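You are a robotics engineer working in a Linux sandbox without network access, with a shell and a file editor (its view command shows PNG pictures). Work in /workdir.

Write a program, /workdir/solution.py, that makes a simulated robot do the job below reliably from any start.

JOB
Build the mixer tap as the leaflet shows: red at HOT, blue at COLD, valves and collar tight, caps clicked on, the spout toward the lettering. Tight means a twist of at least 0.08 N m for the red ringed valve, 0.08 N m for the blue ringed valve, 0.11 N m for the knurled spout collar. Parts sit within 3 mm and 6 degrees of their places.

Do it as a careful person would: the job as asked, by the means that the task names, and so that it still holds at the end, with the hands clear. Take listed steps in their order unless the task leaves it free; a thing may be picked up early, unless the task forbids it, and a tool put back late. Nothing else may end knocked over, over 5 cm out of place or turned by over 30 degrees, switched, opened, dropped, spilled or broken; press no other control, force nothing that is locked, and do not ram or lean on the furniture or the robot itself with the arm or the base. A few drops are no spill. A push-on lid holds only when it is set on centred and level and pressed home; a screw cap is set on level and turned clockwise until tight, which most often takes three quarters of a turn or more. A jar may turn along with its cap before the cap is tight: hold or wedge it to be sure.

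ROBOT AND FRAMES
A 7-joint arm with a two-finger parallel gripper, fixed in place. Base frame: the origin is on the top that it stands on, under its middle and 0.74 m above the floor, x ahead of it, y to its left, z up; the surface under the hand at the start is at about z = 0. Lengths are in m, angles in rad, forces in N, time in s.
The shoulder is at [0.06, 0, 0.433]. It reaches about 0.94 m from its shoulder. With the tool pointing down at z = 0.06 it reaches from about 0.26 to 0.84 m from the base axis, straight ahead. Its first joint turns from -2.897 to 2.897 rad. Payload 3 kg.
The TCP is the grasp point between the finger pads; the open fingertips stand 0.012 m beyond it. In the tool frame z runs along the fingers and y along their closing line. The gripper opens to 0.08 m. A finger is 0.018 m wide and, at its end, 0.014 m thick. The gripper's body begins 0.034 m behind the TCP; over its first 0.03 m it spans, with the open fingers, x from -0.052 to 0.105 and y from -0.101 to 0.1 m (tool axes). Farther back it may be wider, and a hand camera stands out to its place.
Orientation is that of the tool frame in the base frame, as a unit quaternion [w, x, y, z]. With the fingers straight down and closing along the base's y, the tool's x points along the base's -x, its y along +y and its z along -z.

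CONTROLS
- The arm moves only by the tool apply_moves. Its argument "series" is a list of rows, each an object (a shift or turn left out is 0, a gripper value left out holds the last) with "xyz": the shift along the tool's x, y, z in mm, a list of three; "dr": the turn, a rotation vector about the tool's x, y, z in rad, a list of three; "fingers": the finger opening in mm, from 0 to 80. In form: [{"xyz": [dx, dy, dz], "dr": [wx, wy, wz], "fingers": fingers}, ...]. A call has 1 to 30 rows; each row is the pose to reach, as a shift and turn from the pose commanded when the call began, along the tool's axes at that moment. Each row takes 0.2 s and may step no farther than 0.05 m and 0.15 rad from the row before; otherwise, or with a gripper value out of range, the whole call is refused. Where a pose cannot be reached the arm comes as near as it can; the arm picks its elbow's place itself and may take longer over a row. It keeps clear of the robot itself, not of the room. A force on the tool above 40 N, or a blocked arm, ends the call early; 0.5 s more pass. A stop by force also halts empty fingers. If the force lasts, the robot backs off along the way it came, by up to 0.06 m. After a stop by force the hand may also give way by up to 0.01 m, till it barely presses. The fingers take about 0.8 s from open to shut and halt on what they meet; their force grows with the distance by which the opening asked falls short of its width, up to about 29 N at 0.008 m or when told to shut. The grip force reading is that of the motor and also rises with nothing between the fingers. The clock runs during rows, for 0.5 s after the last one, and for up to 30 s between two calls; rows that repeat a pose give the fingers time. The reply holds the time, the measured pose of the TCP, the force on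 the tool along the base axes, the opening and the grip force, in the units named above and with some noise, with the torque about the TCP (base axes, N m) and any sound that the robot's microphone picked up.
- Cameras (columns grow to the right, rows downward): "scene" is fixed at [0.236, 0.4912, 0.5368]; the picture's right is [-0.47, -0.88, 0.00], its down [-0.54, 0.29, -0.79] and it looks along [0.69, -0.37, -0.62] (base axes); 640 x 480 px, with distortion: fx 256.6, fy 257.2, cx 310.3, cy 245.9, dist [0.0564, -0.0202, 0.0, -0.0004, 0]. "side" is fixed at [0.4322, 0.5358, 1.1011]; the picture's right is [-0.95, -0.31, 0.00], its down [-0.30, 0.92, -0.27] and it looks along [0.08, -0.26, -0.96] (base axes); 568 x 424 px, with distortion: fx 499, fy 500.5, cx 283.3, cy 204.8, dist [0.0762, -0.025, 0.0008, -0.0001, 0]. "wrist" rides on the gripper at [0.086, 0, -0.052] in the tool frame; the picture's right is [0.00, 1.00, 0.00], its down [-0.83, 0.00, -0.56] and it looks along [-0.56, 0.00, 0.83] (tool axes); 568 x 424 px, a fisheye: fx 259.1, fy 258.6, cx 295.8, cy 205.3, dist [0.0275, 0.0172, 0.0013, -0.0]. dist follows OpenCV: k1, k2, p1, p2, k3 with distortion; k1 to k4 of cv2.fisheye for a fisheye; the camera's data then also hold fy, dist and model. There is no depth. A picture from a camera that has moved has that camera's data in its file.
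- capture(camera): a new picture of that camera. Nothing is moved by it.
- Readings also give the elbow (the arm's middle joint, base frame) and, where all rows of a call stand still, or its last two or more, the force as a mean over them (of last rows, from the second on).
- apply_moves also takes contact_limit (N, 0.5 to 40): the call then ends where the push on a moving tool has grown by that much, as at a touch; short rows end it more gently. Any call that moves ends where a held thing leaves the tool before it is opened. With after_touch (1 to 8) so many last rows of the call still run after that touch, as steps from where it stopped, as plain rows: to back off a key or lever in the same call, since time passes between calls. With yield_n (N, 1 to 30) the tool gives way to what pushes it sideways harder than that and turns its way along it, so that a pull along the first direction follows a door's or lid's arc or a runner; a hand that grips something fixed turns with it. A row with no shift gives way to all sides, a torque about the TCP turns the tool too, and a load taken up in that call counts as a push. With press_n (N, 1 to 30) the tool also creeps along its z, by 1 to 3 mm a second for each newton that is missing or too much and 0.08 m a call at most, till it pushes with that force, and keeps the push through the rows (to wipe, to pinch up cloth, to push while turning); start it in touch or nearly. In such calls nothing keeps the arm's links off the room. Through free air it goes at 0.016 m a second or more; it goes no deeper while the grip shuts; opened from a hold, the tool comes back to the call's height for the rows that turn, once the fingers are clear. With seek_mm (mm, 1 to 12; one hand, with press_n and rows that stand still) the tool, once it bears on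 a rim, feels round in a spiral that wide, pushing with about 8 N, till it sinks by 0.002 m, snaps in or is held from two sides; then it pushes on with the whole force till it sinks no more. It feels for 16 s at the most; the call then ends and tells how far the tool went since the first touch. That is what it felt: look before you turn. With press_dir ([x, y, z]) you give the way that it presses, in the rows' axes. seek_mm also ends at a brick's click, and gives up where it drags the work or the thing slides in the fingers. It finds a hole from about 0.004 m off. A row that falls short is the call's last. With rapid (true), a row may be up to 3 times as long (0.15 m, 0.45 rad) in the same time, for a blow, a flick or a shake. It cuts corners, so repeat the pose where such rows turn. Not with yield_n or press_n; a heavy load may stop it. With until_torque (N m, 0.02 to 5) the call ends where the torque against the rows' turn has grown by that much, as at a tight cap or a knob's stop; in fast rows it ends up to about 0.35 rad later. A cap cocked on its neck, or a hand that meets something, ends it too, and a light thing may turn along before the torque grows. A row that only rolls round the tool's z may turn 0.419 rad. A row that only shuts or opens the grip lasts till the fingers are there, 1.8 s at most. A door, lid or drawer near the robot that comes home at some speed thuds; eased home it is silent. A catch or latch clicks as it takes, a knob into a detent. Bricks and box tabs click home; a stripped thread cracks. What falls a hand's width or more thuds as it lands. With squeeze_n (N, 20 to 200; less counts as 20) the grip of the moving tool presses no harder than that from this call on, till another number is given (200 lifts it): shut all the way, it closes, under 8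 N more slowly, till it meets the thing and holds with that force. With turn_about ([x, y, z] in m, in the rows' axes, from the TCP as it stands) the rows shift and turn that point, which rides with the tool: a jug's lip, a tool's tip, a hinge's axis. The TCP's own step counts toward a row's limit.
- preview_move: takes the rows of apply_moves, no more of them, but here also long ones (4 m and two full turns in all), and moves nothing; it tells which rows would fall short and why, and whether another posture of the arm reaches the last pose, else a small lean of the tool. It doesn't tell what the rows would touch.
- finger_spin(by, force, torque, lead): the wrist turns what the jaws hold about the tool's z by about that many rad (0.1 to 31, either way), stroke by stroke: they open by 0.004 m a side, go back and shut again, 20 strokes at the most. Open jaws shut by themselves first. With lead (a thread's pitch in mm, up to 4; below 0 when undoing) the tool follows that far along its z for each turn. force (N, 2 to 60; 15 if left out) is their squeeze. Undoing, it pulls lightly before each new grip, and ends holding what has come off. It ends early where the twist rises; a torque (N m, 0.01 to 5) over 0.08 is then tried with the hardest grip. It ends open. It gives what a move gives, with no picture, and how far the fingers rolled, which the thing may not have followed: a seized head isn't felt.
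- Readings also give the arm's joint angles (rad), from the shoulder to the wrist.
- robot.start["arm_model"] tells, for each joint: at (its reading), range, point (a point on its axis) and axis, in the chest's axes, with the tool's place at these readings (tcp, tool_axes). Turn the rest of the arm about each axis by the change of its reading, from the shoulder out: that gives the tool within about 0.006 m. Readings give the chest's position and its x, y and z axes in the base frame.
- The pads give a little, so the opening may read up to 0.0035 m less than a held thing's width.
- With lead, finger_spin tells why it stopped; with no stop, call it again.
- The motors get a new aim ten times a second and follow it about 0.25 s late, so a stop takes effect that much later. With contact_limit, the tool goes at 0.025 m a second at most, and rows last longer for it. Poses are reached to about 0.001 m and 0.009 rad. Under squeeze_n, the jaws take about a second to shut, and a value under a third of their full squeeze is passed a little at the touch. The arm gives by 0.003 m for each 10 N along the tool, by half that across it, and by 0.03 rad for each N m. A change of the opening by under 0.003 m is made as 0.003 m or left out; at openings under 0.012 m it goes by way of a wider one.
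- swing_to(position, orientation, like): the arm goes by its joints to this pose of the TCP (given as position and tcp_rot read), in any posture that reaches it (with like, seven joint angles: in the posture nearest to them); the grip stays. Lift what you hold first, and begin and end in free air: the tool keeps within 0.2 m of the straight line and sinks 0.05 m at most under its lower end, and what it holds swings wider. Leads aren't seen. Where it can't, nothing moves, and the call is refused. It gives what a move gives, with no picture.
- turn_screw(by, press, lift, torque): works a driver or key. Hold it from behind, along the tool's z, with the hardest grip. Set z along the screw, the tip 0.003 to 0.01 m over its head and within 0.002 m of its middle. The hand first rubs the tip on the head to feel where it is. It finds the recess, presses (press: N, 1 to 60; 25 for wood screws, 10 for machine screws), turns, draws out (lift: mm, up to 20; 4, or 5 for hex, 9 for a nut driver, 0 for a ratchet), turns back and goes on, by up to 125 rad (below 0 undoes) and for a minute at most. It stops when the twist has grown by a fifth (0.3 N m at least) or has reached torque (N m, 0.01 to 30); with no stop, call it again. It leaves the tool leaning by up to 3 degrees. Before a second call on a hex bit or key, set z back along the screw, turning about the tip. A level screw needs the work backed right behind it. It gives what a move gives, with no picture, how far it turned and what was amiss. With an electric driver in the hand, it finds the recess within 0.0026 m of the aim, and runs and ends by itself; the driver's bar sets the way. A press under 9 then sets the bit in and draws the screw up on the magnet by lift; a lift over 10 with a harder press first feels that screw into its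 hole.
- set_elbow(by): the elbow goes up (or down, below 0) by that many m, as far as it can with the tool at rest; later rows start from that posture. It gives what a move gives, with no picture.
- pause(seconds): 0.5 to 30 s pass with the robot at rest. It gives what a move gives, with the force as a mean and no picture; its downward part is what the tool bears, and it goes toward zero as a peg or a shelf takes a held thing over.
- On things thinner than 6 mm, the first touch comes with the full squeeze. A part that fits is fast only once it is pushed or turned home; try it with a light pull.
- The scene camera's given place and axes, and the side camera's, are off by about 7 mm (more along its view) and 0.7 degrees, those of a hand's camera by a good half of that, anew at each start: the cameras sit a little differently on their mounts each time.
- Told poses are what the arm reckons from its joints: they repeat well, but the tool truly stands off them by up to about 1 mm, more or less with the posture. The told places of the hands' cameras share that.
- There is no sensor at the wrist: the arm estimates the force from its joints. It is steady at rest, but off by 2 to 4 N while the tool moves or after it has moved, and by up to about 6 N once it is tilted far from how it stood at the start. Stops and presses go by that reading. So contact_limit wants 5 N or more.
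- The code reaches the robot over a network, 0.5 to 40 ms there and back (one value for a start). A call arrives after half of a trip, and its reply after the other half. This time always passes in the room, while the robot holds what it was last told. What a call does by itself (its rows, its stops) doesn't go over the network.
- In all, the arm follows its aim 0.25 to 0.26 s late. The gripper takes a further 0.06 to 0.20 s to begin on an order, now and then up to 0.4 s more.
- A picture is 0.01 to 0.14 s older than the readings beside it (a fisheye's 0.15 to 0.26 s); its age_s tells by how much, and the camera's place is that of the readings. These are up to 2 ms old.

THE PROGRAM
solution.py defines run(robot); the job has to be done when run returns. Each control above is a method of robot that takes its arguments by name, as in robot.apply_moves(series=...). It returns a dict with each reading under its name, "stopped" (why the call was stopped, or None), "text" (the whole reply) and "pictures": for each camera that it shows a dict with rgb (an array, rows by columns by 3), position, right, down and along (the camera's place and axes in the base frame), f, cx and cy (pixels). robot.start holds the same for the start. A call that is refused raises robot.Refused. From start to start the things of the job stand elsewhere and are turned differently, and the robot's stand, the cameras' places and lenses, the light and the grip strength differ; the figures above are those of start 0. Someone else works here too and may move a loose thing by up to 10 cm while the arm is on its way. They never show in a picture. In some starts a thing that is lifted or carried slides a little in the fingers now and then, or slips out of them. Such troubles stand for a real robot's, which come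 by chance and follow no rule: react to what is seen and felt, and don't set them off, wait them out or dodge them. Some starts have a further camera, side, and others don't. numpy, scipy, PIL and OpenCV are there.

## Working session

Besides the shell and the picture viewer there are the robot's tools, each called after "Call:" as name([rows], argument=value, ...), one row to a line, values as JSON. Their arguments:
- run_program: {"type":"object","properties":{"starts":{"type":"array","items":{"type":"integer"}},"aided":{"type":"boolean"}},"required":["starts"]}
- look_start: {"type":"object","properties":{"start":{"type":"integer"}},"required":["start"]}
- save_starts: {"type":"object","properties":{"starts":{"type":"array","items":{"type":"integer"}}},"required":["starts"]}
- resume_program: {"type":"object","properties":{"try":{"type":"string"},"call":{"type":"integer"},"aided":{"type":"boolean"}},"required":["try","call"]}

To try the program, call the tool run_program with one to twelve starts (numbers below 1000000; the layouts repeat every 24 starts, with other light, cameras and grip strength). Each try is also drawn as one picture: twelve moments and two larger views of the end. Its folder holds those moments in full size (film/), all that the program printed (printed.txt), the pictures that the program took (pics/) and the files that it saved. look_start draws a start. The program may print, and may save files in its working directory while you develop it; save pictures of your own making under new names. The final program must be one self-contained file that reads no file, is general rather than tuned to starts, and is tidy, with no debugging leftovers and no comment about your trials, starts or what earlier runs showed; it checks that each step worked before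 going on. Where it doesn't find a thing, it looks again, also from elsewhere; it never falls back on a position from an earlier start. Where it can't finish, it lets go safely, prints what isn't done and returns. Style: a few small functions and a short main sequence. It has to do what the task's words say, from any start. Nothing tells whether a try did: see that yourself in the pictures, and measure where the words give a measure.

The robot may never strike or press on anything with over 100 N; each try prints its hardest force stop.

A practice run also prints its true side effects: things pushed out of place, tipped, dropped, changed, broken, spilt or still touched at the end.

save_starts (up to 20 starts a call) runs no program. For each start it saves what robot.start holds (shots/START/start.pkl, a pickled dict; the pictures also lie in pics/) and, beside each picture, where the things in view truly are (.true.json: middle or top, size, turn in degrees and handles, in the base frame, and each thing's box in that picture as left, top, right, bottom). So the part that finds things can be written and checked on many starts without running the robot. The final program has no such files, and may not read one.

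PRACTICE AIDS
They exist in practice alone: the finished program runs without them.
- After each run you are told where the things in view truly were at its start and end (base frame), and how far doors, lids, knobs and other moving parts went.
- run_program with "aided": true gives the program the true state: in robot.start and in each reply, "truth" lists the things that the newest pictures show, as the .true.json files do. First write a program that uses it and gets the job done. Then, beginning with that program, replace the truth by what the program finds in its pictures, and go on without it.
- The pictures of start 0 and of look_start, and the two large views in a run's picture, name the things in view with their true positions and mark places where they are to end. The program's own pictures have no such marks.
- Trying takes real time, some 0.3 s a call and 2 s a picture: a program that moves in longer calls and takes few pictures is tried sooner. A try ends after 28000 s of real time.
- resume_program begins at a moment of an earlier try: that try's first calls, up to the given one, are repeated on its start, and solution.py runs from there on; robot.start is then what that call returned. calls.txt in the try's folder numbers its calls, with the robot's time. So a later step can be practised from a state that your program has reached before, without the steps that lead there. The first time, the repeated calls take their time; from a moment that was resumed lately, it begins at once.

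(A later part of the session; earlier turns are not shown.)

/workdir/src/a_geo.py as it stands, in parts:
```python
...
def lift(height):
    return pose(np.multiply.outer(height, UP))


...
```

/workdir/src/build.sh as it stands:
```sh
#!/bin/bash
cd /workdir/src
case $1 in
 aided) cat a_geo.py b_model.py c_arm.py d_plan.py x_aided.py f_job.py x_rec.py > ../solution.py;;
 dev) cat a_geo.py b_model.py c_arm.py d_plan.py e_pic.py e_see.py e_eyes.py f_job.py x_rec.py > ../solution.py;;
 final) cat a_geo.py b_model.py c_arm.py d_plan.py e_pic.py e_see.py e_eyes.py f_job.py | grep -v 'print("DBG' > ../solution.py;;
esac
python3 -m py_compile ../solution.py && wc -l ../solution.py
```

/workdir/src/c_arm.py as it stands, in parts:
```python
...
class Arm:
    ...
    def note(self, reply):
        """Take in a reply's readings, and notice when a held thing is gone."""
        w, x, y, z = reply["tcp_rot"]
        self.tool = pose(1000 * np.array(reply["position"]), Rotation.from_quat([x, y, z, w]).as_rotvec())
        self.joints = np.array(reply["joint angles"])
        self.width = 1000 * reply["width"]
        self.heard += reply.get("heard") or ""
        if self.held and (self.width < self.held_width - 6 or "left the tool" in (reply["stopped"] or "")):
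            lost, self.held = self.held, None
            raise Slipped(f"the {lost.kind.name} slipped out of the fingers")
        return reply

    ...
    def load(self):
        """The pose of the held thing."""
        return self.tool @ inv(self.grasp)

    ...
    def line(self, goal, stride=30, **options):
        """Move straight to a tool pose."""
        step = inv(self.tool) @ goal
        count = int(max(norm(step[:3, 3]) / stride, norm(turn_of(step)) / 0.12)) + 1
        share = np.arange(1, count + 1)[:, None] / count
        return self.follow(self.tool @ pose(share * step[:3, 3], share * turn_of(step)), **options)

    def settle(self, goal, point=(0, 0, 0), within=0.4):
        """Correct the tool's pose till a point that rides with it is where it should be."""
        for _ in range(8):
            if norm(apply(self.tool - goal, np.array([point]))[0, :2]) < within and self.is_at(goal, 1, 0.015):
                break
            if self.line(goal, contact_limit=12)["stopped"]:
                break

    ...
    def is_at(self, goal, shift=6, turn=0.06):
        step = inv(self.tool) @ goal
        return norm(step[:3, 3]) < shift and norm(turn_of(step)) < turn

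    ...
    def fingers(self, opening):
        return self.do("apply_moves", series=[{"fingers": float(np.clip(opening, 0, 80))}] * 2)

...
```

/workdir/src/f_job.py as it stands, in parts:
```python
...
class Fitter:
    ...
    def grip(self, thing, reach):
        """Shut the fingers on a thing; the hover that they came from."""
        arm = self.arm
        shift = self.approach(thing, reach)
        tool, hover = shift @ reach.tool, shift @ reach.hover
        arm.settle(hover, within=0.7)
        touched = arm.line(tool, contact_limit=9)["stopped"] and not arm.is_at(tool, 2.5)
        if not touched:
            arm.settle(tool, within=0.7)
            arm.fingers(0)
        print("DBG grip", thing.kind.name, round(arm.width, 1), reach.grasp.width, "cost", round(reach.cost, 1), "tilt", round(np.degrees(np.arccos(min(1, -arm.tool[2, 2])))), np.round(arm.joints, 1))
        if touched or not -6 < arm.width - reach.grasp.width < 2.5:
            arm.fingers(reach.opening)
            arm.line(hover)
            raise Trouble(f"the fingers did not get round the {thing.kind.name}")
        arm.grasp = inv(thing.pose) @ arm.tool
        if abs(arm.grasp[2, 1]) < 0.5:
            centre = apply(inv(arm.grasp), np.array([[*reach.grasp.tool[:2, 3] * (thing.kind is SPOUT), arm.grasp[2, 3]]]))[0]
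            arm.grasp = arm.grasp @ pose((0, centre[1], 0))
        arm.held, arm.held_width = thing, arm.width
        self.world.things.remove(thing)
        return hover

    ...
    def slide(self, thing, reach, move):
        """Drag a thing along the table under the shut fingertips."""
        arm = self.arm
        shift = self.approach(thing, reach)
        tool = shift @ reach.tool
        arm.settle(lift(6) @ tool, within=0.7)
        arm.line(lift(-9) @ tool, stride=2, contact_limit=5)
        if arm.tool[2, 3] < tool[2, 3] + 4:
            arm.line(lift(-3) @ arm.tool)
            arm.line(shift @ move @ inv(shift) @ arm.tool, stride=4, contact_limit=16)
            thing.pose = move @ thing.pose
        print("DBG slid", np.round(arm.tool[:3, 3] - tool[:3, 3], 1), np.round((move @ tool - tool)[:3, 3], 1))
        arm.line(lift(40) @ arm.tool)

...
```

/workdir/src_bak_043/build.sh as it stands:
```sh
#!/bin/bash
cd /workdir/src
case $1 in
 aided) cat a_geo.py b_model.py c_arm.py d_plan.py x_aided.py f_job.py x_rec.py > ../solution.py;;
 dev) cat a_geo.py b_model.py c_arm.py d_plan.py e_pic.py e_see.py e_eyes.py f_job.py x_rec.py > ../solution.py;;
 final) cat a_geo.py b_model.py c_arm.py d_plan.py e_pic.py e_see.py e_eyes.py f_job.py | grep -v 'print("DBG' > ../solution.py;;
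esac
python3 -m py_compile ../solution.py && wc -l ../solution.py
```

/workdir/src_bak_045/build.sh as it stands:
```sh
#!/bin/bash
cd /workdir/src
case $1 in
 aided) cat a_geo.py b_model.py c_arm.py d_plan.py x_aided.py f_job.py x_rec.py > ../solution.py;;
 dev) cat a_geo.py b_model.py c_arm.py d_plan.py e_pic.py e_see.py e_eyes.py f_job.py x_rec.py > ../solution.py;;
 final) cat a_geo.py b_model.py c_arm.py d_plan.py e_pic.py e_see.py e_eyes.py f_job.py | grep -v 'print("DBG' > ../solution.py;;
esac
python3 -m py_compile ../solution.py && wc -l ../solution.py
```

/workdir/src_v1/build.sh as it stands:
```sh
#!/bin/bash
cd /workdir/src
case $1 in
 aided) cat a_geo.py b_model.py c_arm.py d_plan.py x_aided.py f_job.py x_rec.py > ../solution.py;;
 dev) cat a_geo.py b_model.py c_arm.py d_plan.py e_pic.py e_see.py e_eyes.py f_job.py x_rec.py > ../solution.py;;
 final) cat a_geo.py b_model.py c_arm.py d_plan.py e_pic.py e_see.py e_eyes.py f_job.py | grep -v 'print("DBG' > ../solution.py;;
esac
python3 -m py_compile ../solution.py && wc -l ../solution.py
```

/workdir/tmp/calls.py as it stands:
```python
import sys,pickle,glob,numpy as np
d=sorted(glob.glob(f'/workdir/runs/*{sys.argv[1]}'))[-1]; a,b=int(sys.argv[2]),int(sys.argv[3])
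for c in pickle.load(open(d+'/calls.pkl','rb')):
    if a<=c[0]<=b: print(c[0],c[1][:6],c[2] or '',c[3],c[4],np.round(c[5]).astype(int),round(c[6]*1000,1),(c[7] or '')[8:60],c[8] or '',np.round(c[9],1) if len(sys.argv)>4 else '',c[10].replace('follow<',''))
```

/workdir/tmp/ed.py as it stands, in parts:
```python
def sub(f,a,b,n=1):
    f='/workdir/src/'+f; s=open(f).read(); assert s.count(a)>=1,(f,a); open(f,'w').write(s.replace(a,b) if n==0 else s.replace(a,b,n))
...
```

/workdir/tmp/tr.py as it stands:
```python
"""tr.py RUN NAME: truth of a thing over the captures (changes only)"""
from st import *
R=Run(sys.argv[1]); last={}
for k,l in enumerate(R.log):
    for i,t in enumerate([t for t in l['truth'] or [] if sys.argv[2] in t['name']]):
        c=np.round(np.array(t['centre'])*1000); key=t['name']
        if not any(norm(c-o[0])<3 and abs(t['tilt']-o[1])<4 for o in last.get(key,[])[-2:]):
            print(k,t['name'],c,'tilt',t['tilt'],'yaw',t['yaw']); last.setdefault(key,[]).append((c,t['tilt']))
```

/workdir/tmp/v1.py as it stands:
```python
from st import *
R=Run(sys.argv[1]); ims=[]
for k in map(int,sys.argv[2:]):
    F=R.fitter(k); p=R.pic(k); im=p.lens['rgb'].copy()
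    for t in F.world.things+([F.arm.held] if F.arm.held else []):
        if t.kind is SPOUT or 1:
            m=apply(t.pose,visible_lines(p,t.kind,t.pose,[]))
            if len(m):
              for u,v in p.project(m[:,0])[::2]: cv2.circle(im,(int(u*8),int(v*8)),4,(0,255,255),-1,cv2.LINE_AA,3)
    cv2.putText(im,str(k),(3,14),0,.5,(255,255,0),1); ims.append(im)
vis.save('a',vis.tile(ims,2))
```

```bash
cd /workdir && cp -r src src_bak_046
cd tmp && python3 - <<'E'
from ed import *
sub('c_arm','''        self.width = 1000 * reply["width"]
''','''        self.width = 1000 * reply["width"]
        self.pressing = norm(reply["contact_force"]) > 13
''')
sub('c_arm','''            if self.line(goal, contact_limit=12)["stopped"]:
                break''','''            if self.pressing or self.line(goal, contact_limit=12)["stopped"]:
                break''')
sub('f_job','''        touched = arm.line(tool, contact_limit=9)["stopped"] and not arm.is_at(tool, 2.5)
        if not touched:
            arm.settle(tool, within=0.7)
            arm.fingers(0)
''','''        if not arm.line(tool, contact_limit=9)["stopped"] or arm.is_at(tool, 2.5):
            arm.settle(tool, within=0.7)
        touched = arm.pressing or not arm.is_at(tool, 2.5)
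        if not touched:
            arm.fingers(0)
''')
sub('f_job','''        if arm.tool[2, 3] < tool[2, 3] + 4:
            arm.line(lift(-3) @ arm.tool)
            arm.line(shift @ move @ inv(shift) @ arm.tool, stride=4, contact_limit=16)''','''        if abs(arm.tool[2, 3] - tool[2, 3]) < 4:
            arm.line(lift(-2.5) @ arm.tool)
            arm.line(shift @ move @ inv(shift) @ arm.tool, stride=1.5, contact_limit=16)''')
E
cat ed.py; cd .. && src/build.sh dev; python3 tmp/calls.py 046_start107 36 45; grep -n "refit\|grip " runs/046_start107/log.txt | head -5
```

```text
def sub(f,a,b,n=1):
    f='/workdir/src/'+f; s=open(f).read(); assert s.count(a)>=1,(f,a); open(f,'w').write(s.replace(a,b) if n==0 else s.replace(a,b,n))
def between(f,a,b,new):
    f='/workdir/src/'+f; s=open(f).read(); i=s.index(a); j=s.index(b,i) if b else len(s); open(f,'w').write(s[:i]+new+s[j:])
1825 ../solution.py
36 pause {'seconds': 0.5} 0 [511.8 394.1 108.2] [0 0 1] 80.0    do<wait<look<look_at
38 apply_  2 [511.8 394.1 108.1] [0 0 1] 54.0    do<fingers<travel<approach
39 apply_  13 [518.5 318.3  82.9] [0 1 3] 54.0    do<pass_through<travel
40 pause {'seconds': 0.5} 0 [518.2 318.5  82.5] [0 1 3] 54.0    do<wait<look<refit
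42 apply_ {'contact_limit': 9} 2 [519.  317.9  29.6] [-3 -3  9] 54.3    do<line<grip
43 apply_ {'contact_limit': 12} 1 [518.9 319.1  30. ] [-2 -4 14] 54.6    do<line<settle
44 apply_ {'contact_limit': 12} 1 [519.2 318.7  29.9] [-1 -4 17] 54.8    do<line<settle
45 apply_ {'contact_limit': 12} 1 [519.1 318.8  29.6] [-1 -6 23] 55.0    do<line<settle
15:[12]DBG refit red valve 0.6 [-0.2  0.4  0. ]
23:[14]DBG refit blue valve 0.62 [-0.4  0.2  0. ]
24:DBG grip blue valve 36.9 38.2 cost 3.5 tilt 14 [0.5 0.8 0.  2.  0.  0.6 0.1]
30:[18]DBG refit blue valve 0.69 [-0.2 -0.1  0. ]
31:DBG grip blue valve 23.0 24 cost 3.0 tilt 12 [ 1.7  0.8 -0.3  2.4 -0.2 -0.2  0.9]Traceback (most recent call last):
  File "<stdin>", line 2, in <module>
  File "/workdir/tmp/ed.py", line 2, in sub
    f='/workdir/src/'+f; s=open(f).read(); assert s.count(a)>=1,(f,a); open(f,'w').write(s.replace(a,b) if n==0 else s.replace(a,b,n))
                           ~~~~^^^
FileNotFoundError: [Errno 2] No such file or directory: '/workdir/src/c_arm'
```

```bash
cd /workdir && python3 - <<'E'
import pickle,glob,numpy as np,collections
F=collections.defaultdict(list)
for d in glob.glob('runs/04[256]_*'):
    for c in pickle.load(open(d+'/calls.pkl','rb')):
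        k='settle' if 'settle' in c[10] else 'travel' if 'travel' in c[10] else 'gripline' if c[10].endswith('line<grip') else None
        if k: F[k].append((np.linalg.norm(c[5]),d[5:],c[0]))
for k,v in F.items():
    v.sort(reverse=True); print(k,len(v),np.round(np.percentile([x[0] for x in v],[50,90,99,99.9]),1),[(round(a),b,c) for a,b,c in v[:14]])
E
```

```text
travel 3250 [1.8 3.1 4.7 6.3] [(7, '045_start99', 135), (7, '045_start99', 125), (6, '045_start99', 126), (6, '045_start98', 153), (6, '045_start98', 164), (6, '046_start116', 150), (6, '046_start116', 81), (6, '046_start116', 68), (6, '042_start92', 73), (5, '042_start92', 74), (5, '046_start116', 72), (5, '046_start115', 68), (5, '042_start84', 130), (5, '046_start115', 78)]
settle 2515 [ 1.8  3.2  5.1 28.9] [(40, '046_start107', 49), (37, '046_start107', 48), (31, '046_start107', 47), (27, '046_start107', 46), (24, '046_start107', 45), (18, '046_start107', 44), (14, '046_start107', 43), (7, '046_start111', 351), (6, '042_start88', 79), (6, '042_start84', 139), (6, '042_start86', 140), (6, '046_start110', 149), (6, '046_start115', 198), (6, '046_start115', 343)]
gripline 469 [1.8 3.3 4.9 8.2] [(10, '046_start107', 42), (6, '045_start99', 156), (6, '045_start96', 60), (5, '042_start84', 447), (5, '042_start84', 384), (5, '046_start115', 41), (5, '045_start119', 451), (5, '042_start84', 514), (5, '046_start115', 249), (4, '045_start119', 572), (4, '046_start109', 597), (4, '045_start103', 42), (4, '045_start105', 122), (4, '042_start84', 238)]
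```

```bash
cd /workdir/tmp && python3 - <<'E'
from ed import *
sub('c_arm.py','''        self.width = 1000 * reply["width"]
''','''        self.width = 1000 * reply["width"]
        self.pressing = norm(reply["contact_force"]) > 13
''')
sub('c_arm.py','''            if self.line(goal, contact_limit=12)["stopped"]:
                break''','''            if self.line(goal, contact_limit=12)["stopped"] or self.pressing:
                break''')
sub('f_job.py','''        touched = arm.line(tool, contact_limit=9)["stopped"] and not arm.is_at(tool, 2.5)
        if not touched:
            arm.settle(tool, within=0.7)
            arm.fingers(0)
''','''        if not arm.line(tool, contact_limit=9)["stopped"] or arm.is_at(tool, 2.5):
            arm.settle(tool, within=0.7)
        touched = arm.pressing or not arm.is_at(tool, 2.5)
        if not touched:
            arm.fingers(0)
''')
sub('f_job.py','''        if arm.tool[2, 3] < tool[2, 3] + 4:
            arm.line(lift(-3) @ arm.tool)
            arm.line(shift @ move @ inv(shift) @ arm.tool, stride=4, contact_limit=16)''','''        if abs(arm.tool[2, 3] - tool[2, 3]) < 4:
            arm.line(lift(-2.5) @ arm.tool)
            arm.line(shift @ move @ inv(shift) @ arm.tool, stride=1.5, contact_limit=16)''')
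E
cd .. && src/build.sh dev; cat tmp/t32.py | head -40; python3 tmp/v1.py 046_start107 12
```

```text
1827 ../solution.py
from pt import *
def leaners(w,rng,n):
    """valves with one end on the table and the stem or the barrel on an edge of the plate or the rack"""
    out=[]; K=BLUE_VALVE; fx=moved(w.tap,FIXTURE)
    while len(out)<n:
        x,y,yaw=rng.uniform(-100,130),rng.choice([rng.uniform(78,102),rng.uniform(170,215)],p=[.7,.3]),rng.uniform(0,2*np.pi)
        for up in np.arange(0,1.0,0.02):
            p=w.tap@pose((x,y,0),yaw*UP)@pointing((0,0,0),(np.cos(up),0,np.sin(up)),UP)
            P=apply(p,K.points); p=lift(-P[:,2].min())@p; P=apply(p,K.points); d=distance(fx,P)
            if d.min()>0:
                if up>0.3 and K.points[d.argmin(),2]>42 and K.points[d.argmin(),2]<66 and distance(w.solid(),P).min()>0: out.append(Thing(K,p))
                break
    return out
if __name__=='__main__':
  rng=np.random.default_rng(1); res=[]
  for s in range(0,24,2):
    arm,w=setup(s); w.things=[t for t in w.things if t.kind not in VALVES]; row=[]
    for t in leaners(w,rng,4):
        r=best_reach(arm,w.solid(),t,t.kind.holds); res.append(r.cost); l=inv(w.tap)@t.pose
        row.append(f"({l[0,3]:.0f},{l[1,3]:.0f},{np.degrees(np.arctan2(l[1,2],l[0,2])):.0f},{np.degrees(np.arcsin(l[2,2])):.0f}) {desc(r)}")
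    print(s,' '.join(row))
  res=np.array(res); print('inf',np.isinf(res).sum(),'>12',(res>12).sum(),'of',len(res))
```

View /workdir/tmp/a.png

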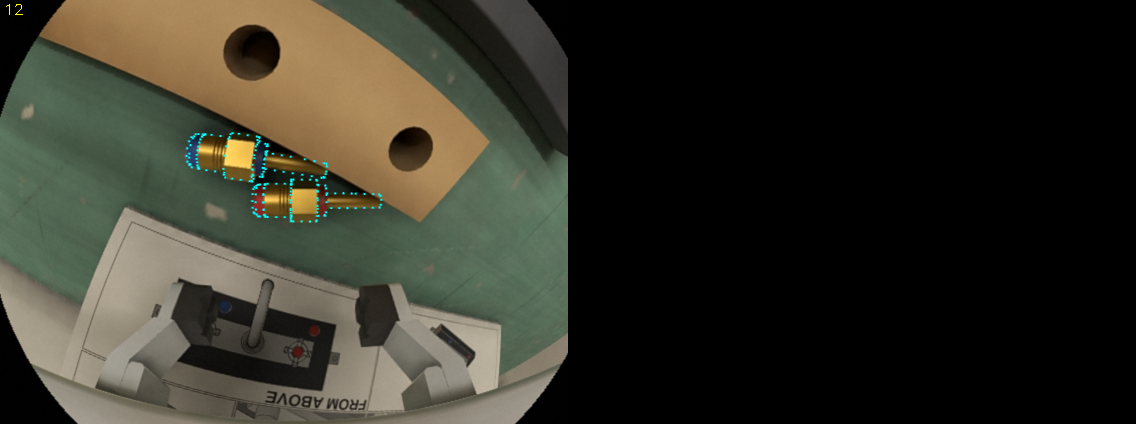

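```bash
cd /workdir && sed -n 10,34p runs/046_start107/log.txt | cut -c1-160; cd tmp; python3 tr.py 046_start107 valve | head
```

```text
DBG new red valve [512. 323.  10.] 0.46
DBG new blue valve [504. 284.  10.] 0.44
DBG == red valve at HOT 76.4
[11]DBG found red valve 0.61 [511. 323.  10.] 0
DBG plan inf 4.5
[12]DBG refit red valve 0.6 [-0.2  0.4  0. ]
DBG event apply_moves call 50 95.6 None stopped in row 1: the force on the tool passed its limit at 44 N (the readings are from af [520. 319.  30.]
Trying again: the hand met something
DBG == blue valve at COLD 99.1
[13]DBG gone red valve [510. 324.  10.] 0.0
DBG new red valve [538. 310.  10.] 0.6
DBG found blue valve 0.63 [504. 284.  10.] 0
DBG plan inf 3.5
[14]DBG refit blue valve 0.62 [-0.4  0.2  0. ]
DBG grip blue valve 36.9 38.2 cost 3.5 tilt 14 [0.5 0.8 0.  2.  0.  0.6 0.1]
[15]DBG hand 0.65 [-0.7 -0.4  0.2] [-0.3 -0.1 -0.1]
[16]DBG hand 0.63 [1.1 0.7 0.4] [-0.2  0.1  0.1]
DBG laid blue valve [125. 464.  11.] 90 0.1
[17]DBG found blue valve 0.68 [123. 464.  11.] 0
DBG plan 3.0 0.1
[18]DBG refit blue valve 0.69 [-0.2 -0.1  0. ]
DBG grip blue valve 23.0 24 cost 3.0 tilt 12 [ 1.7  0.8 -0.3  2.4 -0.2 -0.2  0.9]
[19]DBG hand 0.62 [ 0.3 -0.   0.4] [-0.1  0.9 -0.3]
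[20]DBG hand 0.67 [-0.3  1.2 -0.2] [-0. -0. -0.]
DBG aim [ 0.4 -0.7 -0. ]
0 valve shroud [160. 534.  12.] tilt 0 yaw 166.0
0 valve shroud [163. 376.  12.] tilt 0 yaw -138.0
0 red ringed valve [507. 331.  11.] tilt 90 yaw -150.0
0 blue ringed valve [501. 292.  11.] tilt 90 yaw -159.0
13 red ringed valve [534. 318.  11.] tilt 90 yaw -150.0
15 blue ringed valve [502. 292.  69.] tilt 90 yaw -160.0
16 blue ringed valve [119. 457.  58.] tilt 90 yaw -45.0
17 blue ringed valve [118. 460.  11.] tilt 90 yaw -45.0
19 blue ringed valve [118. 458.  71.] tilt 90 yaw -45.0
20 blue ringed valve [322. 211. 129.] tilt 1 yaw 165.0
```

Call:
run_program(starts=[138,162,120,121,122,123,124,125,126,127,128,129], aided=true)

```text
start 138: the program ran to its end; ended at 1120 s after 574 calls; force stops 1, the hardest at 98 N; side effects: none; picture: runs/050_start138/film.png
truly, at the start (base frame, m): valve shroud middle [0.22, 0.729, 0.012], turned 143.0 degrees; cross handle middle [0.083, 0.789, 0.009], turned -78.0 degrees; valve shroud middle [0.34, 0.067, 0.012], turned 124.0 degrees; cross handle middle [0.129, 0.516, 0.009], turned -53.0 degrees; spout bush middle [0.42, 0.662, 0.02], turned 167.0 degrees; swan neck spout middle [0.455, 0.284, 0.106], turned 0.0 degrees; red ringed valve middle [0.403, 0.51, 0.011], turned 179.0 degrees; red handle cap middle [0.373, 0.751, 0.007], turned -94.0 degrees; blue ringed valve middle [0.418, 0.474, 0.026], turned -71.0 degrees; blue handle cap middle [0.407, 0.259, 0.007], turned -113.0 degrees; knurled spout collar middle [0.286, 0.218, 0.014], turned 30.0 degrees
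truly, at the end (base frame, m): valve shroud middle [0.321, 0.59, 0.086], turned 158.0 degrees; cross handle middle [0.32, 0.59, 0.107], turned -91.0 degrees; valve shroud middle [0.32, 0.41, 0.086], turned 168.0 degrees; cross handle middle [0.32, 0.41, 0.107], turned -90.0 degrees; spout bush middle [0.32, 0.5, 0.071], turned 151.0 degrees; swan neck spout middle [0.259, 0.499, 0.162], turned -89.0 degrees; red ringed valve middle [0.32, 0.59, 0.089], turned 0.0 degrees; red handle cap middle [0.32, 0.59, 0.123], turned -169.0 degrees; blue ringed valve middle [0.32, 0.41, 0.089], turned 75.0 degrees; blue handle cap middle [0.32, 0.41, 0.123], turned -83.0 degrees; knurled spout collar middle [0.32, 0.5, 0.082], turned 62.0 degrees
Trying again: the blue valve does not get tight
Trying again: the fingers did not get round the red valve
The tap is built. | cpu 109

start 162: the program ran to its end; ended at 988 s after 512 calls; force stops 0; side effects: none; picture: runs/050_start162/film.png
truly, at the start (base frame, m): valve shroud middle [0.22, 0.729, 0.012], turned 143.0 degrees; cross handle middle [0.083, 0.789, 0.009], turned -78.0 degrees; valve shroud middle [0.34, 0.067, 0.012], turned 123.0 degrees; cross handle middle [0.129, 0.516, 0.009], turned -53.0 degrees; spout bush middle [0.42, 0.662, 0.02], turned 166.0 degrees; swan neck spout middle [0.455, 0.284, 0.106], turned 0.0 degrees; red ringed valve middle [0.404, 0.51, 0.011], turned 179.0 degrees; red handle cap middle [0.373, 0.751, 0.007], turned -94.0 degrees; blue ringed valve middle [0.418, 0.474, 0.026], turned -71.0 degrees; blue handle cap middle [0.407, 0.259, 0.007], turned -113.0 degrees; knurled spout collar middle [0.286, 0.218, 0.014], turned 30.0 degrees
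truly, at the end (base frame, m): valve shroud middle [0.32, 0.59, 0.086], turned 159.0 degrees; cross handle middle [0.32, 0.59, 0.107], turned -92.0 degrees; valve shroud middle [0.32, 0.41, 0.086], turned 162.0 degrees; cross handle middle [0.32, 0.41, 0.107], turned -91.0 degrees; spout bush middle [0.321, 0.5, 0.071], turned 150.0 degrees; swan neck spout middle [0.259, 0.501, 0.162], turned -90.0 degrees; red ringed valve middle [0.32, 0.59, 0.089], turned 0.0 degrees; red handle cap middle [0.32, 0.59, 0.123], turned -64.0 degrees; blue ringed valve middle [0.32, 0.41, 0.089], turned -164.0 degrees; blue handle cap middle [0.32, 0.41, 0.123], turned -98.0 degrees; knurled spout collar middle [0.32, 0.5, 0.082], turned 31.0 degrees
Trying again: the shroud is not where it was
Trying again: the spout slipped out of the fingers
The tap is built. | cpu 107

start 120: the program ran to its end; ended at 904 s after 480 calls; force stops 0; side effects: none; picture: runs/050_start120/film.png
truly, at the start (base frame, m): valve shroud middle [0.819, 0.31, 0.012], turned -178.0 degrees; cross handle middle [0.708, 0.453, 0.009], turned 49.0 degrees; valve shroud middle [0.316, 0.303, 0.012], turned -147.0 degrees; cross handle middle [0.381, 0.237, 0.009], turned 45.0 degrees; spout bush middle [0.459, 0.339, 0.02], turned -56.0 degrees; swan neck spout middle [0.522, -0.05, 0.106], turned -45.0 degrees; red ringed valve middle [0.735, 0.102, 0.011], turned -57.0 degrees; red handle cap middle [0.726, 0.382, 0.007], turned -12.0 degrees; blue ringed valve middle [0.631, 0.118, 0.011], turned -40.0 degrees; blue handle cap middle [0.415, -0.009, 0.007], turned -33.0 degrees; knurled spout collar middle [0.435, -0.167, 0.014], turned 111.0 degrees
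truly, at the end (base frame, m): valve shroud middle [0.644, 0.262, 0.086], turned 152.0 degrees; cross handle middle [0.644, 0.262, 0.107], turned 48.0 degrees; valve shroud middle [0.517, 0.135, 0.086], turned 153.0 degrees; cross handle middle [0.517, 0.134, 0.107], turned 45.0 degrees; spout bush middle [0.58, 0.198, 0.071], turned -74.0 degrees; swan neck spout middle [0.537, 0.241, 0.162], turned -135.0 degrees; red ringed valve middle [0.643, 0.262, 0.089], turned 3.0 degrees; red handle cap middle [0.643, 0.262, 0.123], turned -12.0 degrees; blue ringed valve middle [0.516, 0.134, 0.089], turned 29.0 degrees; blue handle cap middle [0.516, 0.134, 0.123], turned -33.0 degrees; knurled spout collar middle [0.58, 0.198, 0.082], turned -158.0 degrees
The tap is built. | cpu 89

start 121: the program ran to its end; ended at 995 s after 497 calls; force stops 0; side effects: none; picture: runs/050_start121/film.png
truly, at the start (base frame, m): valve shroud middle [0.524, 0.169, 0.012], turned 124.0 degrees; cross handle middle [0.521, -0.006, 0.009], turned 56.0 degrees; valve shroud middle [0.583, 0.556, 0.012], turned 102.0 degrees; cross handle middle [0.649, 0.272, 0.009], turned 119.0 degrees; spout bush middle [0.334, 0.095, 0.02], turned 143.0 degrees; swan neck spout middle [0.468, 0.545, 0.106], turned 135.0 degrees; red ringed valve middle [0.388, 0.395, 0.011], turned -32.0 degrees; red handle cap middle [0.267, 0.078, 0.007], turned 152.0 degrees; blue ringed valve middle [0.429, 0.44, 0.011], turned -20.0 degrees; blue handle cap middle [0.57, 0.478, 0.007], turned 1.0 degrees; knurled spout collar middle [0.725, 0.439, 0.014], turned -168.0 degrees
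truly, at the end (base frame, m): valve shroud middle [0.347, 0.233, 0.086], turned 153.0 degrees; cross handle middle [0.347, 0.233, 0.107], turned 45.0 degrees; valve shroud middle [0.474, 0.361, 0.086], turned 162.0 degrees; cross handle middle [0.474, 0.361, 0.107], turned 135.0 degrees; swan neck spout middle [0.454, 0.255, 0.163], turned 46.0 degrees; red ringed valve middle [0.347, 0.233, 0.089], turned -135.0 degrees; red handle cap middle [0.347, 0.233, 0.123], turned -178.0 degrees; blue ringed valve middle [0.474, 0.361, 0.089], turned -106.0 degrees; blue handle cap middle [0.474, 0.361, 0.123], turned 30.0 degrees; knurled spout collar middle [0.41, 0.297, 0.082], turned 72.0 degrees; leaflet middle [0.139, 0.469, 0.133], turned 51.0 degrees
The tap is built. | cpu 118

start 122: the program ran to its end; ended at 1071 s after 544 calls; force stops 0; side effects: none; picture: runs/050_start122/film.png
truly, at the start (base frame, m): valve shroud middle [0.468, 0.34, 0.012], turned 32.0 degrees; cross handle middle [0.839, 0.177, 0.009], turned 109.0 degrees; valve shroud middle [0.331, -0.104, 0.012], turned 106.0 degrees; cross handle middle [0.354, 0.216, 0.009], turned 94.0 degrees; spout bush middle [0.639, 0.379, 0.02], turned -57.0 degrees; swan neck spout middle [0.558, -0.086, 0.106], turned -45.0 degrees; red ringed valve middle [0.705, -0.039, 0.011], turned 94.0 degrees; red handle cap middle [0.778, 0.4, 0.007], turned 37.0 degrees; blue ringed valve middle [0.622, 0.05, 0.011], turned -40.0 degrees; blue handle cap middle [0.485, -0.023, 0.007], turned 147.0 degrees; knurled spout collar middle [0.356, -0.009, 0.014], turned 111.0 degrees
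truly, at the end (base frame, m): valve shroud middle [0.678, 0.226, 0.086], turned 31.0 degrees; cross handle middle [0.679, 0.227, 0.107], turned 46.0 degrees; valve shroud middle [0.552, 0.099, 0.086], turned 150.0 degrees; cross handle middle [0.552, 0.099, 0.107], turned 43.0 degrees; spout bush middle [0.615, 0.163, 0.07], turned -88.0 degrees; swan neck spout middle [0.573, 0.206, 0.163], turned -136.0 degrees; red ringed valve middle [0.679, 0.226, 0.089], turned 15.0 degrees; red handle cap middle [0.679, 0.226, 0.123], turned 44.0 degrees; blue ringed valve middle [0.552, 0.099, 0.089], turned 48.0 degrees; blue handle cap middle [0.552, 0.099, 0.123], turned 147.0 degrees; knurled spout collar middle [0.615, 0.163, 0.082], turned 125.0 degrees
Trying again: the red cap is not where it was
Trying again: the red cap slipped out of the fingers
The tap is built. | cpu 132

start 123: the program ran to its end; ended at 1032 s after 521 calls; force stops 0; side effects: none; picture: runs/050_start123/film.png
truly, at the start (base frame, m): valve shroud middle [0.758, -0.303, 0.012], turned 28.0 degrees; cross handle middle [0.796, -0.165, 0.009], turned -180.0 degrees; valve shroud middle [0.091, -0.317, 0.012], turned -116.0 degrees; cross handle middle [0.221, -0.255, 0.009], turned -111.0 degrees; spout bush middle [0.616, -0.102, 0.02], turned -88.0 degrees; swan neck spout middle [0.234, -0.405, 0.106], turned -90.0 degrees; red ringed valve middle [0.546, -0.377, 0.011], turned 37.0 degrees; red handle cap middle [0.577, -0.147, 0.007], turned 140.0 degrees; blue ringed valve middle [0.416, -0.445, 0.011], turned 88.0 degrees; blue handle cap middle [0.221, -0.324, 0.007], turned 103.0 degrees; knurled spout collar middle [0.124, -0.215, 0.014], turned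 -28.0 degrees
truly, at the end (base frame, m): valve shroud middle [0.54, -0.271, 0.086], turned -32.0 degrees; cross handle middle [0.54, -0.27, 0.107], turned -179.0 degrees; valve shroud middle [0.36, -0.27, 0.086], turned -42.0 degrees; cross handle middle [0.36, -0.27, 0.107], turned 179.0 degrees; spout bush middle [0.45, -0.271, 0.07], turned -90.0 degrees; swan neck spout middle [0.448, -0.209, 0.162], turned -179.0 degrees; red ringed valve middle [0.54, -0.27, 0.089], turned 136.0 degrees; red handle cap middle [0.54, -0.27, 0.123], turned 126.0 degrees; blue ringed valve middle [0.36, -0.27, 0.089], turned -136.0 degrees; blue handle cap middle [0.36, -0.27, 0.123], turned 148.0 degrees; knurled spout collar middle [0.45, -0.27, 0.082], turned 18.0 degrees
Trying again: the shroud is not where it was
The tap is built. | cpu 145

start 124: the program ran to its end; ended at 1122 s after 552 calls; force stops 0; side effects: none; picture: runs/050_start124/film.png
truly, at the start (base frame, m): valve shroud middle [0.404, 0.18, 0.012], turned -82.0 degrees; cross handle middle [0.489, 0.085, 0.009], turned -51.0 degrees; valve shroud middle [0.696, 0.094, 0.012], turned -75.0 degrees; cross handle middle [0.658, 0.005, 0.009], turned -176.0 degrees; spout bush middle [0.269, 0.252, 0.02], turned -36.0 degrees; swan neck spout middle [0.816, 0.355, 0.106], turned 90.0 degrees; red ringed valve middle [0.52, 0.407, 0.011], turned 117.0 degrees; red handle cap middle [0.366, 0.365, 0.007], turned -136.0 degrees; blue ringed valve middle [0.698, 0.402, 0.011], turned -115.0 degrees; blue handle cap middle [0.847, 0.185, 0.007], turned 124.0 degrees; knurled spout collar middle [0.825, 0.002, 0.014], turned 76.0 degrees; leaflet middle [0.515, 0.547,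 0.133], turned -1.0 degrees
truly, at the end (base frame, m): valve shroud middle [0.51, 0.22, 0.086], turned -97.0 degrees; cross handle middle [0.51, 0.22, 0.107], turned 0.0 degrees; valve shroud middle [0.69, 0.22, 0.086], turned -61.0 degrees; cross handle middle [0.69, 0.22, 0.107], turned 179.0 degrees; spout bush middle [0.6, 0.221, 0.07], turned -90.0 degrees; swan neck spout middle [0.6, 0.159, 0.163], turned 0.0 degrees; red ringed valve middle [0.51, 0.22, 0.089], turned -1.0 degrees; red handle cap middle [0.51, 0.22, 0.123], turned 164.0 degrees; blue ringed valve middle [0.69, 0.22, 0.089], turned -150.0 degrees; blue handle cap middle [0.69, 0.22, 0.123], turned 94.0 degrees; knurled spout collar middle [0.6, 0.22, 0.082], turned 136.0 degrees
The tap is built. | cpu 170

start 125: the program ran to its end; ended at 893 s after 475 calls; force stops 0; side effects: none; picture: runs/050_start125/film.png
truly, at the start (base frame, m): valve shroud middle [0.456, 0.039, 0.012], turned -152.0 degrees; cross handle middle [0.275, 0.305, 0.009], turned -148.0 degrees; valve shroud middle [0.544, 0.061, 0.012], turned -57.0 degrees; cross handle middle [0.74, 0.133, 0.009], turned -86.0 degrees; spout bush middle [0.409, 0.102, 0.02], turned -21.0 degrees; swan neck spout middle [0.716, 0.355, 0.106], turned 90.0 degrees; red ringed valve middle [0.465, 0.399, 0.011], turned 93.0 degrees; red handle cap middle [0.275, 0.167, 0.007], turned -114.0 degrees; blue ringed valve middle [0.531, 0.31, 0.011], turned -90.0 degrees; blue handle cap middle [0.775, 0.266, 0.007], turned 148.0 degrees; knurled spout collar middle [0.792, 0.031, 0.014], turned -42.0 degrees
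truly, at the end (base frame, m): valve shroud middle [0.41, 0.22, 0.086], turned -137.0 degrees; cross handle middle [0.41, 0.22, 0.107], turned 180.0 degrees; valve shroud middle [0.591, 0.22, 0.086], turned -42.0 degrees; cross handle middle [0.59, 0.22, 0.107], turned -90.0 degrees; spout bush middle [0.5, 0.22, 0.07], turned -5.0 degrees; swan neck spout middle [0.5, 0.16, 0.163], turned 0.0 degrees; red ringed valve middle [0.41, 0.22, 0.089], turned 15.0 degrees; red handle cap middle [0.41, 0.22, 0.123], turned -129.0 degrees; blue handle cap middle [0.59, 0.22, 0.123], turned 133.0 degrees; knurled spout collar middle [0.5, 0.22, 0.082], turned -72.0 degrees
The tap is built. | cpu 88

start 126: the program ran to its end; ended at 1089 s after 566 calls; force stops 0; side effects: none; picture: runs/050_start126/film.png
truly, at the start (base frame, m): valve shroud middle [0.405, 0.422, 0.012], turned -67.0 degrees; cross handle middle [0.728, 0.254, 0.009], turned -144.0 degrees; valve shroud middle [0.288, -0.028, 0.012], turned 125.0 degrees; cross handle middle [0.353, 0.221, 0.009], turned 129.0 degrees; spout bush middle [0.786, 0.437, 0.02], turned -52.0 degrees; swan neck spout middle [0.452, -0.121, 0.106], turned -45.0 degrees; red ringed valve middle [0.646, 0.116, 0.011], turned 81.0 degrees; red handle cap middle [0.762, 0.37, 0.007], turned -35.0 degrees; blue ringed valve middle [0.545, 0.037, 0.011], turned -63.0 degrees; blue handle cap middle [0.378, -0.072, 0.007], turned 106.0 degrees; knurled spout collar middle [0.299, -0.187, 0.014], turned -61.0 degrees
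truly, at the end (base frame, m): valve shroud middle [0.573, 0.19, 0.086], turned -63.0 degrees; cross handle middle [0.573, 0.191, 0.107], turned -135.0 degrees; valve shroud middle [0.446, 0.063, 0.086], turned 162.0 degrees; cross handle middle [0.445, 0.064, 0.107], turned 132.0 degrees; spout bush middle [0.509, 0.127, 0.071], turned 171.0 degrees; swan neck spout middle [0.467, 0.17, 0.163], turned -135.0 degrees; red ringed valve middle [0.573, 0.191, 0.089], turned -92.0 degrees; red handle cap middle [0.573, 0.191, 0.123], turned -20.0 degrees; blue ringed valve middle [0.445, 0.064, 0.089], turned -87.0 degrees; blue handle cap middle [0.445, 0.064, 0.123], turned 136.0 degrees; knurled spout collar middle [0.509, 0.127, 0.082], turned -28.0 degrees
Trying again: the fingers did not get round the shroud
Trying again: the handle slipped out of the fingers
The tap is built. | cpu 120

start 127: the program ran to its end; ended at 883 s after 457 calls; force stops 0; side effects: none; picture: runs/050_start127/film.png
truly, at the start (base frame, m): valve shroud middle [0.776, 0.122, 0.012], turned 138.0 degrees; cross handle middle [0.577, 0.389, 0.009], turned 174.0 degrees; valve shroud middle [0.396, -0.196, 0.012], turned 7.0 degrees; cross handle middle [0.522, 0.291, 0.009], turned 74.0 degrees; spout bush middle [0.827, 0.328, 0.02], turned -136.0 degrees; swan neck spout middle [0.522, -0.121, 0.106], turned -45.0 degrees; red ringed valve middle [0.704, 0.06, 0.051], turned -135.0 degrees; red handle cap middle [0.841, 0.286, 0.007], turned -146.0 degrees; blue ringed valve middle [0.7, -0.013, 0.011], turned 117.0 degrees; blue handle cap middle [0.362, 0.029, 0.007], turned -126.0 degrees; knurled spout collar middle [0.328, 0.099, 0.014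], turned -161.0 degrees
truly, at the end (base frame, m): valve shroud middle [0.644, 0.191, 0.086], turned -180.0 degrees; cross handle middle [0.644, 0.191, 0.107], turned 134.0 degrees; valve shroud middle [0.515, 0.064, 0.086], turned 52.0 degrees; cross handle middle [0.516, 0.064, 0.107], turned 45.0 degrees; spout bush middle [0.58, 0.127, 0.07], turned 105.0 degrees; swan neck spout middle [0.536, 0.17, 0.162], turned -133.0 degrees; red ringed valve middle [0.643, 0.191, 0.089], turned -105.0 degrees; red handle cap middle [0.643, 0.191, 0.123], turned -131.0 degrees; blue ringed valve middle [0.516, 0.064, 0.089], turned -77.0 degrees; blue handle cap middle [0.516, 0.064, 0.123], turned -126.0 degrees; knurled spout collar middle [0.58, 0.127, 0.082], turned -160.0 degrees
The tap is built. | cpu 91

start 128: the program ran to its end; ended at 975 s after 503 calls; force stops 0; side effects: none; picture: runs/050_start128/film.png
truly, at the start (base frame, m): valve shroud middle [0.11, 0.45, 0.012], turned 42.0 degrees; cross handle middle [0.189, 0.141, 0.009], turned -91.0 degrees; valve shroud middle [0.734, 0.361, 0.012], turned -5.0 degrees; cross handle middle [0.499, 0.175, 0.009], turned 81.0 degrees; spout bush middle [0.403, 0.158, 0.02], turned 150.0 degrees; swan neck spout middle [0.616, 0.455, 0.106], turned 90.0 degrees; red ringed valve middle [0.39, 0.512, 0.011], turned 111.0 degrees; red handle cap middle [0.145, 0.286, 0.007], turned 101.0 degrees; blue ringed valve middle [0.442, 0.516, 0.011], turned -56.0 degrees; blue handle cap middle [0.661, 0.389, 0.007], turned -42.0 degrees; knurled spout collar middle [0.657, 0.302, 0.014], turned 27.0 degrees
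truly, at the end (base frame, m): valve shroud middle [0.31, 0.32, 0.086], turned 12.0 degrees; cross handle middle [0.31, 0.32, 0.107], turned -89.0 degrees; valve shroud middle [0.49, 0.319, 0.086], turned 85.0 degrees; cross handle middle [0.491, 0.32, 0.107], turned 90.0 degrees; spout bush middle [0.4, 0.321, 0.071], turned 119.0 degrees; swan neck spout middle [0.398, 0.259, 0.162], turned -1.0 degrees; red ringed valve middle [0.31, 0.32, 0.089], turned 15.0 degrees; red handle cap middle [0.31, 0.32, 0.123], turned 101.0 degrees; blue ringed valve middle [0.49, 0.32, 0.089], turned -104.0 degrees; blue handle cap middle [0.49, 0.32, 0.123], turned -73.0 degrees; knurled spout collar middle [0.4, 0.32, 0.082], turned 89.0 degrees
The tap is built. | cpu 91

start 129: the program ran to its end; ended at 985 s after 512 calls; force stops 0; side effects: none; picture: runs/050_start129/film.png
truly, at the start (base frame, m): valve shroud middle [0.813, 0.085, 0.012], turned -178.0 degrees; cross handle middle [0.432, 0.345, 0.009], turned -116.0 degrees; valve shroud middle [0.462, 0.208, 0.012], turned -86.0 degrees; cross handle middle [0.345, 0.051, 0.009], turned 52.0 degrees; spout bush middle [0.631, 0.313, 0.02], turned -161.0 degrees; swan neck spout middle [0.522, -0.121, 0.106], turned -45.0 degrees; red ringed valve middle [0.755, 0.035, 0.011], turned -74.0 degrees; red handle cap middle [0.756, 0.241, 0.007], turned 173.0 degrees; blue ringed valve middle [0.691, -0.032, 0.011], turned 109.0 degrees; blue handle cap middle [0.405, 0.006, 0.007], turned -71.0 degrees; knurled spout collar middle [0.43, -0.076, 0.014], turned 36.0 degrees
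truly, at the end (base frame, m): valve shroud middle [0.644, 0.191, 0.086], turned -122.0 degrees; cross handle middle [0.643, 0.191, 0.107], turned -137.0 degrees; valve shroud middle [0.517, 0.064, 0.086], turned -116.0 degrees; cross handle middle [0.517, 0.064, 0.107], turned 42.0 degrees; spout bush middle [0.58, 0.127, 0.07], turned 155.0 degrees; swan neck spout middle [0.537, 0.17, 0.163], turned -136.0 degrees; red ringed valve middle [0.643, 0.191, 0.089], turned -136.0 degrees; red handle cap middle [0.643, 0.191, 0.123], turned 126.0 degrees; blue ringed valve middle [0.516, 0.064, 0.089], turned -84.0 degrees; blue handle cap middle [0.516, 0.064, 0.123], turned -41.0 degrees; knurled spout collar middle [0.58, 0.127, 0.082], turned 99.0 degrees
Trying again: the shroud slipped out of the fingers
The tap is built. | cpu 114
```

```bash
cd /workdir; python3 tmp/dig.py 050; sed -n 10,60p runs/050_start138/log.txt | cut -c1-190
```

```text
## 050_start120 
 >spout 841: [88]miss 0.9,-0.9,5.2 t18; [90]end [('spout', 5, -135.0, 56)];
## 050_start121 
 >red valve at HOT 79: [13]found red valve 0.0 [374. 384. 10.] 0; [16]found red valve 0.0 [376. 381. 10.] 0; 
 >spout 941: [97]end [('spout', 4, 46.0, 57)];
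## 050_start122 
 >red cap at HOT 689: [70]refit 0.0; [70]! red cap is not where it was; 
 >red cap at HOT 711: [71]found red cap 0.0 [778. 400. 8.] 0; [75]event call 375 747.1 thud held thing left the tool [699. 344. 144.]; [75]! red cap slipped out of the fingers; 
 >bush 838: [93]miss 0.4,0.0,30.7 t1; [95]miss 0.4,-0.0,31.1 t0; [95]seek [-1.8 1.9 1.3] ; 
 >spout 1014: [108]hand 0.5 [10.2 3. 0.9] [-0.9 3. -0. ]; [109]miss 0.9,-0.6,3.0 t15; [111]end [('spout', 4, -136.0, 57)];
## 050_start123 
 >blue valve at COLD 78: [19]hand 0.3 [-0.9 0. -0. ] [ 0.1 0.3 -0.1]; 
 >red valve at HOT 246: [30]hand 0.23 [-0.1 -0.3 0.5] [ 0.1 0.2 -0.2]; 
 >shroud at COLD 457: [51]found shroud 0.34 [ 326. -267. 48.] 1; [52]refit 0.17; [52]! shroud is not where it was; 
 >bush 786: [87]miss -0.0,-0.1,30.0 t1; [89]miss -0.1,0.5,29.9 t1; [89]seek [-1.1 0.3 0.5] ; 
 >spout 972: [105]end [('spout', 5, -179.0, 56)];
## 050_start124 
 >spout 1043: [111]swivel -29.1 [; [114]end [('spout', 5, 0.0, 56)];
## 050_start125 
 >bush 661: [72]miss -0.5,-0.4,29.0 t1; [74]miss -0.1,-0.1,29.8 t1; [74]seek [-0.9 -0.3 0.1] ; 
 >spout 838: [90]end [('spout', 4, 0.0, 57)];
## 050_start126 
 >red valve at HOT 76: [12]slid [99.4 -0.4 0.4] [1.002e+02 1.000e-01 0.000e+00]; [17]hand 0.0 [ 0. -0.3 0.3] [ 0. 0.3 -0. ]; 
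 >blue valve at COLD 259: [29]miss -0.6,-0.4,6.7 t49; [30]hand 0.32 [-0.7 0.1 -0.3] [ 0.1 -0.2 -0.1]; [31]miss -0.3,0.4,10.8 t48; [31]seek [-1.6 0.1 -0.6] ; [32]hand 0.29 [-0. -0.3 -0.5] [ 0.1 0.2 -0.1]; 
 >shroud at COLD 511: [42]grip shroud 55.8 40 ; [42]! fingers did not get round the shroud; 
 >shroud at COLD 533: [43]found shroud 0.04 [288. -26. 16.] 0; 
 >handle at HOT 586: [52]event call 294 604.9 None held thing left the tool [730. 255. 75.]; [52]! handle slipped out of the fingers; 
 >spout 1028: [105]end [('spout', 4, -135.0, 57)];
## 050_start127 
 >spout 822: [86]end [('spout', 5, -133.0, 56)];
## 050_start128 
 >handle at HOT 549: [50]unwind [-0.83 -1.09 2.1 2.88 1.73 1.36 -3.57]; 
 >bush 723: [75]miss 0.1,-0.7,29.2 t0; 
 >spout 921: [93]end [('spout', 5, -1.0, 56)];
## 050_start129 
 >shroud at HOT 428: [35]event call 180 450.4 thud held thing left the tool [774. 80. 171.]; [35]! shroud slipped out of the fingers; 
 >handle at COLD 634: [66]miss 0.5,0.1,23.4 t9; 
 >spout 924: [100]miss -0.2,-0.8,2.9 t8; [102]end [('spout', 4, -136.0, 57)];
## 050_start138 
 >blue valve at COLD 76: [20]spin 1.6 0.0 3 the arm has no room for the strokes 55.4 [ 2.3 1.2 -1.1 2.2 1.6 1. 2.1]; [20]spin 1.6 0.0 3 the arm has no room for the strokes 55.2 [ 2.3 1.2 -1.1 2.2 1.6 1. 2.1]; [20]spin 1.6 0.0 3 the arm has no room for the strokes 54.9 [ 2.3 1.2 -1.1 2.2 1.6 1. 2.1]; [20]spin 1.6 0.0 3 the arm has no room for the strokes 54.9 [ 2.3 1.2 -1.1 2.2 1.6 1. 2.1]; [20]spin 1.6 0.0 3 the arm has no room for the strokes 54.7 [ 2.3 1.2 -1.1 2.2 1.6 1. 2.1]; [20]! blue valve does not get tight; 
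 >red valve at HOT 325: [20]travel short 0 [ 86.53 109.08 3.91] [ 2.29 1.2 -1.15 2.26 1.53 1.02 2.07]; [20]unwind [ 2.29 1.2 -1.15 2.26 1.53 1.02 2.07]; [20]travel short 1 [-8.15 -2.22 2.84] [ 1.63 0.94 -0.76 1.91 0.98 0.71 1.01]; [20]unwind [ 1.63 0.94 -0.76 1.91 0.98 0.71 1.01]; [22]found red valve 0.29 [405. 505. 10.] 0; [23]grip red valve 39.0 69 ; [23]! fingers did not get round the red valve; 
 >red valve at HOT 416: [26]found red valve 0.0 [403. 505. 10.] 0; 
 >spout 1063: [98]end [('spout', 5, -89.0, 56)];
## 050_start162 
 >blue valve at COLD 85: [15]hand 0.35 [-8.7 -0.3 4. ] [0. 0.2 0. ]; 
 >shroud at COLD 483: [42]refit 0.02; [42]! shroud is not where it was; 
 >shroud at COLD 503: [43]found shroud 0.02 [337. 64. 16.] 0; 
 >spout 891: [90]event call 463 915.1 None held thing left the tool [456. 297. 255.]; [90]! spout slipped out of the fingers; 
 >spout 918: [92]spouts [np.float64(0.57), np.float64(0.48), np.float64(0.26)]; [99]end [('spout', 5, -90.0, 56)];
DBG new blue valve [415. 470.  21.] 0.53
DBG new red valve [404. 502.  10.] 0.47
DBG == blue valve at COLD 76.0
[11]DBG found blue valve 0.62 [415. 469.  21.] 1
DBG plan inf 5.3
[12]DBG refit blue valve 0.63 [-0.  -0.4 -0.3]
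DBG grip blue valve 7.3 8 cost 5.3 tilt 14 [ 1.   0.9 -0.   1.7 -0.3  0.7  0.3]
[13]DBG hand 0.67 [ 1.  -0.6  0.4] [ 0.5  0.2 -0.5]
[14]DBG hand 0.65 [ 0.5 -0.7 -0.5] [ 0.4  0.1 -0.4]
DBG laid blue valve [121. 373.  11.] 86 0.2
[15]DBG found blue valve 0.53 [118. 375.  11.] 0
DBG plan 2.6 0.0
[16]DBG refit blue valve 0.59 [-1.3 -0.3  0. ]
DBG grip blue valve 23.2 24 cost 2.6 tilt 42 [ 1.3  0.8  0.2  2.1 -0.3  1.   0.1]
[17]DBG hand 0.57 [-0.5 -0.1  0.2] [ 0.1  0.3 -0.1]
DBG elbow 99 37
[18]DBG hand 0.5 [ 0.9 -0.3  0.5] [ 0.1  0.8 -0.1]
DBG aim [ 0.4 -0.3 -0.1]
DBG foot [-0.5  0.2 -0.6] tilt 49 [ 0.8  0.9  0.2  1.6 -0.   1.5 -2.9]
[19]DBG hand 0.37 [-0.2  0.2  0.4] [ 0.   0.4 -0.1]
[20]DBG aim [-0.  -0.2 -0.4]
DBG spin 1.6 10.996 4 None 55.6 [ 1.5  0.6 -0.4  2.3  0.8  0.3  2. ]
DBG spin 1.6 0.0 3 the arm has no room for the strokes 55.4 [ 2.3  1.2 -1.1  2.2  1.6  1.   2.1]
DBG spin 1.6 0.0 3 the arm has no room for the strokes 55.2 [ 2.3  1.2 -1.1  2.2  1.6  1.   2.1]
DBG spin 1.6 0.0 3 the arm has no room for the strokes 54.9 [ 2.3  1.2 -1.1  2.2  1.6  1.   2.1]
DBG spin 1.6 0.0 3 the arm has no room for the strokes 54.9 [ 2.3  1.2 -1.1  2.2  1.6  1.   2.1]
DBG spin 1.6 0.0 3 the arm has no room for the strokes 54.7 [ 2.3  1.2 -1.1  2.2  1.6  1.   2.1]
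Trying again: the blue valve does not get tight
DBG == red valve at HOT 325.4
DBG travel short 0 [ 86.53 109.08   3.91] [ 2.29  1.2  -1.15  2.26  1.53  1.02  2.07]
DBG unwind [ 2.29  1.2  -1.15  2.26  1.53  1.02  2.07]
DBG travel short 1 [-8.15 -2.22  2.84] [ 1.63  0.94 -0.76  1.91  0.98  0.71  1.01]
DBG unwind [ 1.63  0.94 -0.76  1.91  0.98  0.71  1.01]
[21][22]DBG found red valve 0.29 [405. 505.  10.] 0
DBG plan inf 2.0
[23]DBG refit red valve 0.37 [-2.3  0.1  0. ]
DBG grip red valve 39.0 69 cost 2.0 tilt 0 [ 0.7  1.   0.3  1.8 -0.5  0.4 -1.8]
Trying again: the fingers did not get round the red valve
DBG == blue valve at COLD 378.8
[24]DBG aim [-0.1 -0.  -0.3]
DBG spin 1.4 6.685 4 the twist at the wrist rose to the torque asked for 57.7 [ 1.3  0.6 -0.2  2.4  0.4  0.2  1. ]
[25]DBG aim [0.2 0.1 0.1]
DBG height -0.5 0.61
DBG == red valve at HOT 416.4
[26]DBG gone red valve [403. 505.  10.] 0.0
DBG new red valve [410. 521.  10.] 0.47
DBG found red valve 0.0 [403. 505.  10.] 0
[27][28]DBG found red valve 0.58 [410. 521.  10.] 0
DBG plan inf inf
DBG slide plan 1.6
[29]DBG refit red valve 0.53 [-0.4  0.   0. ]
```

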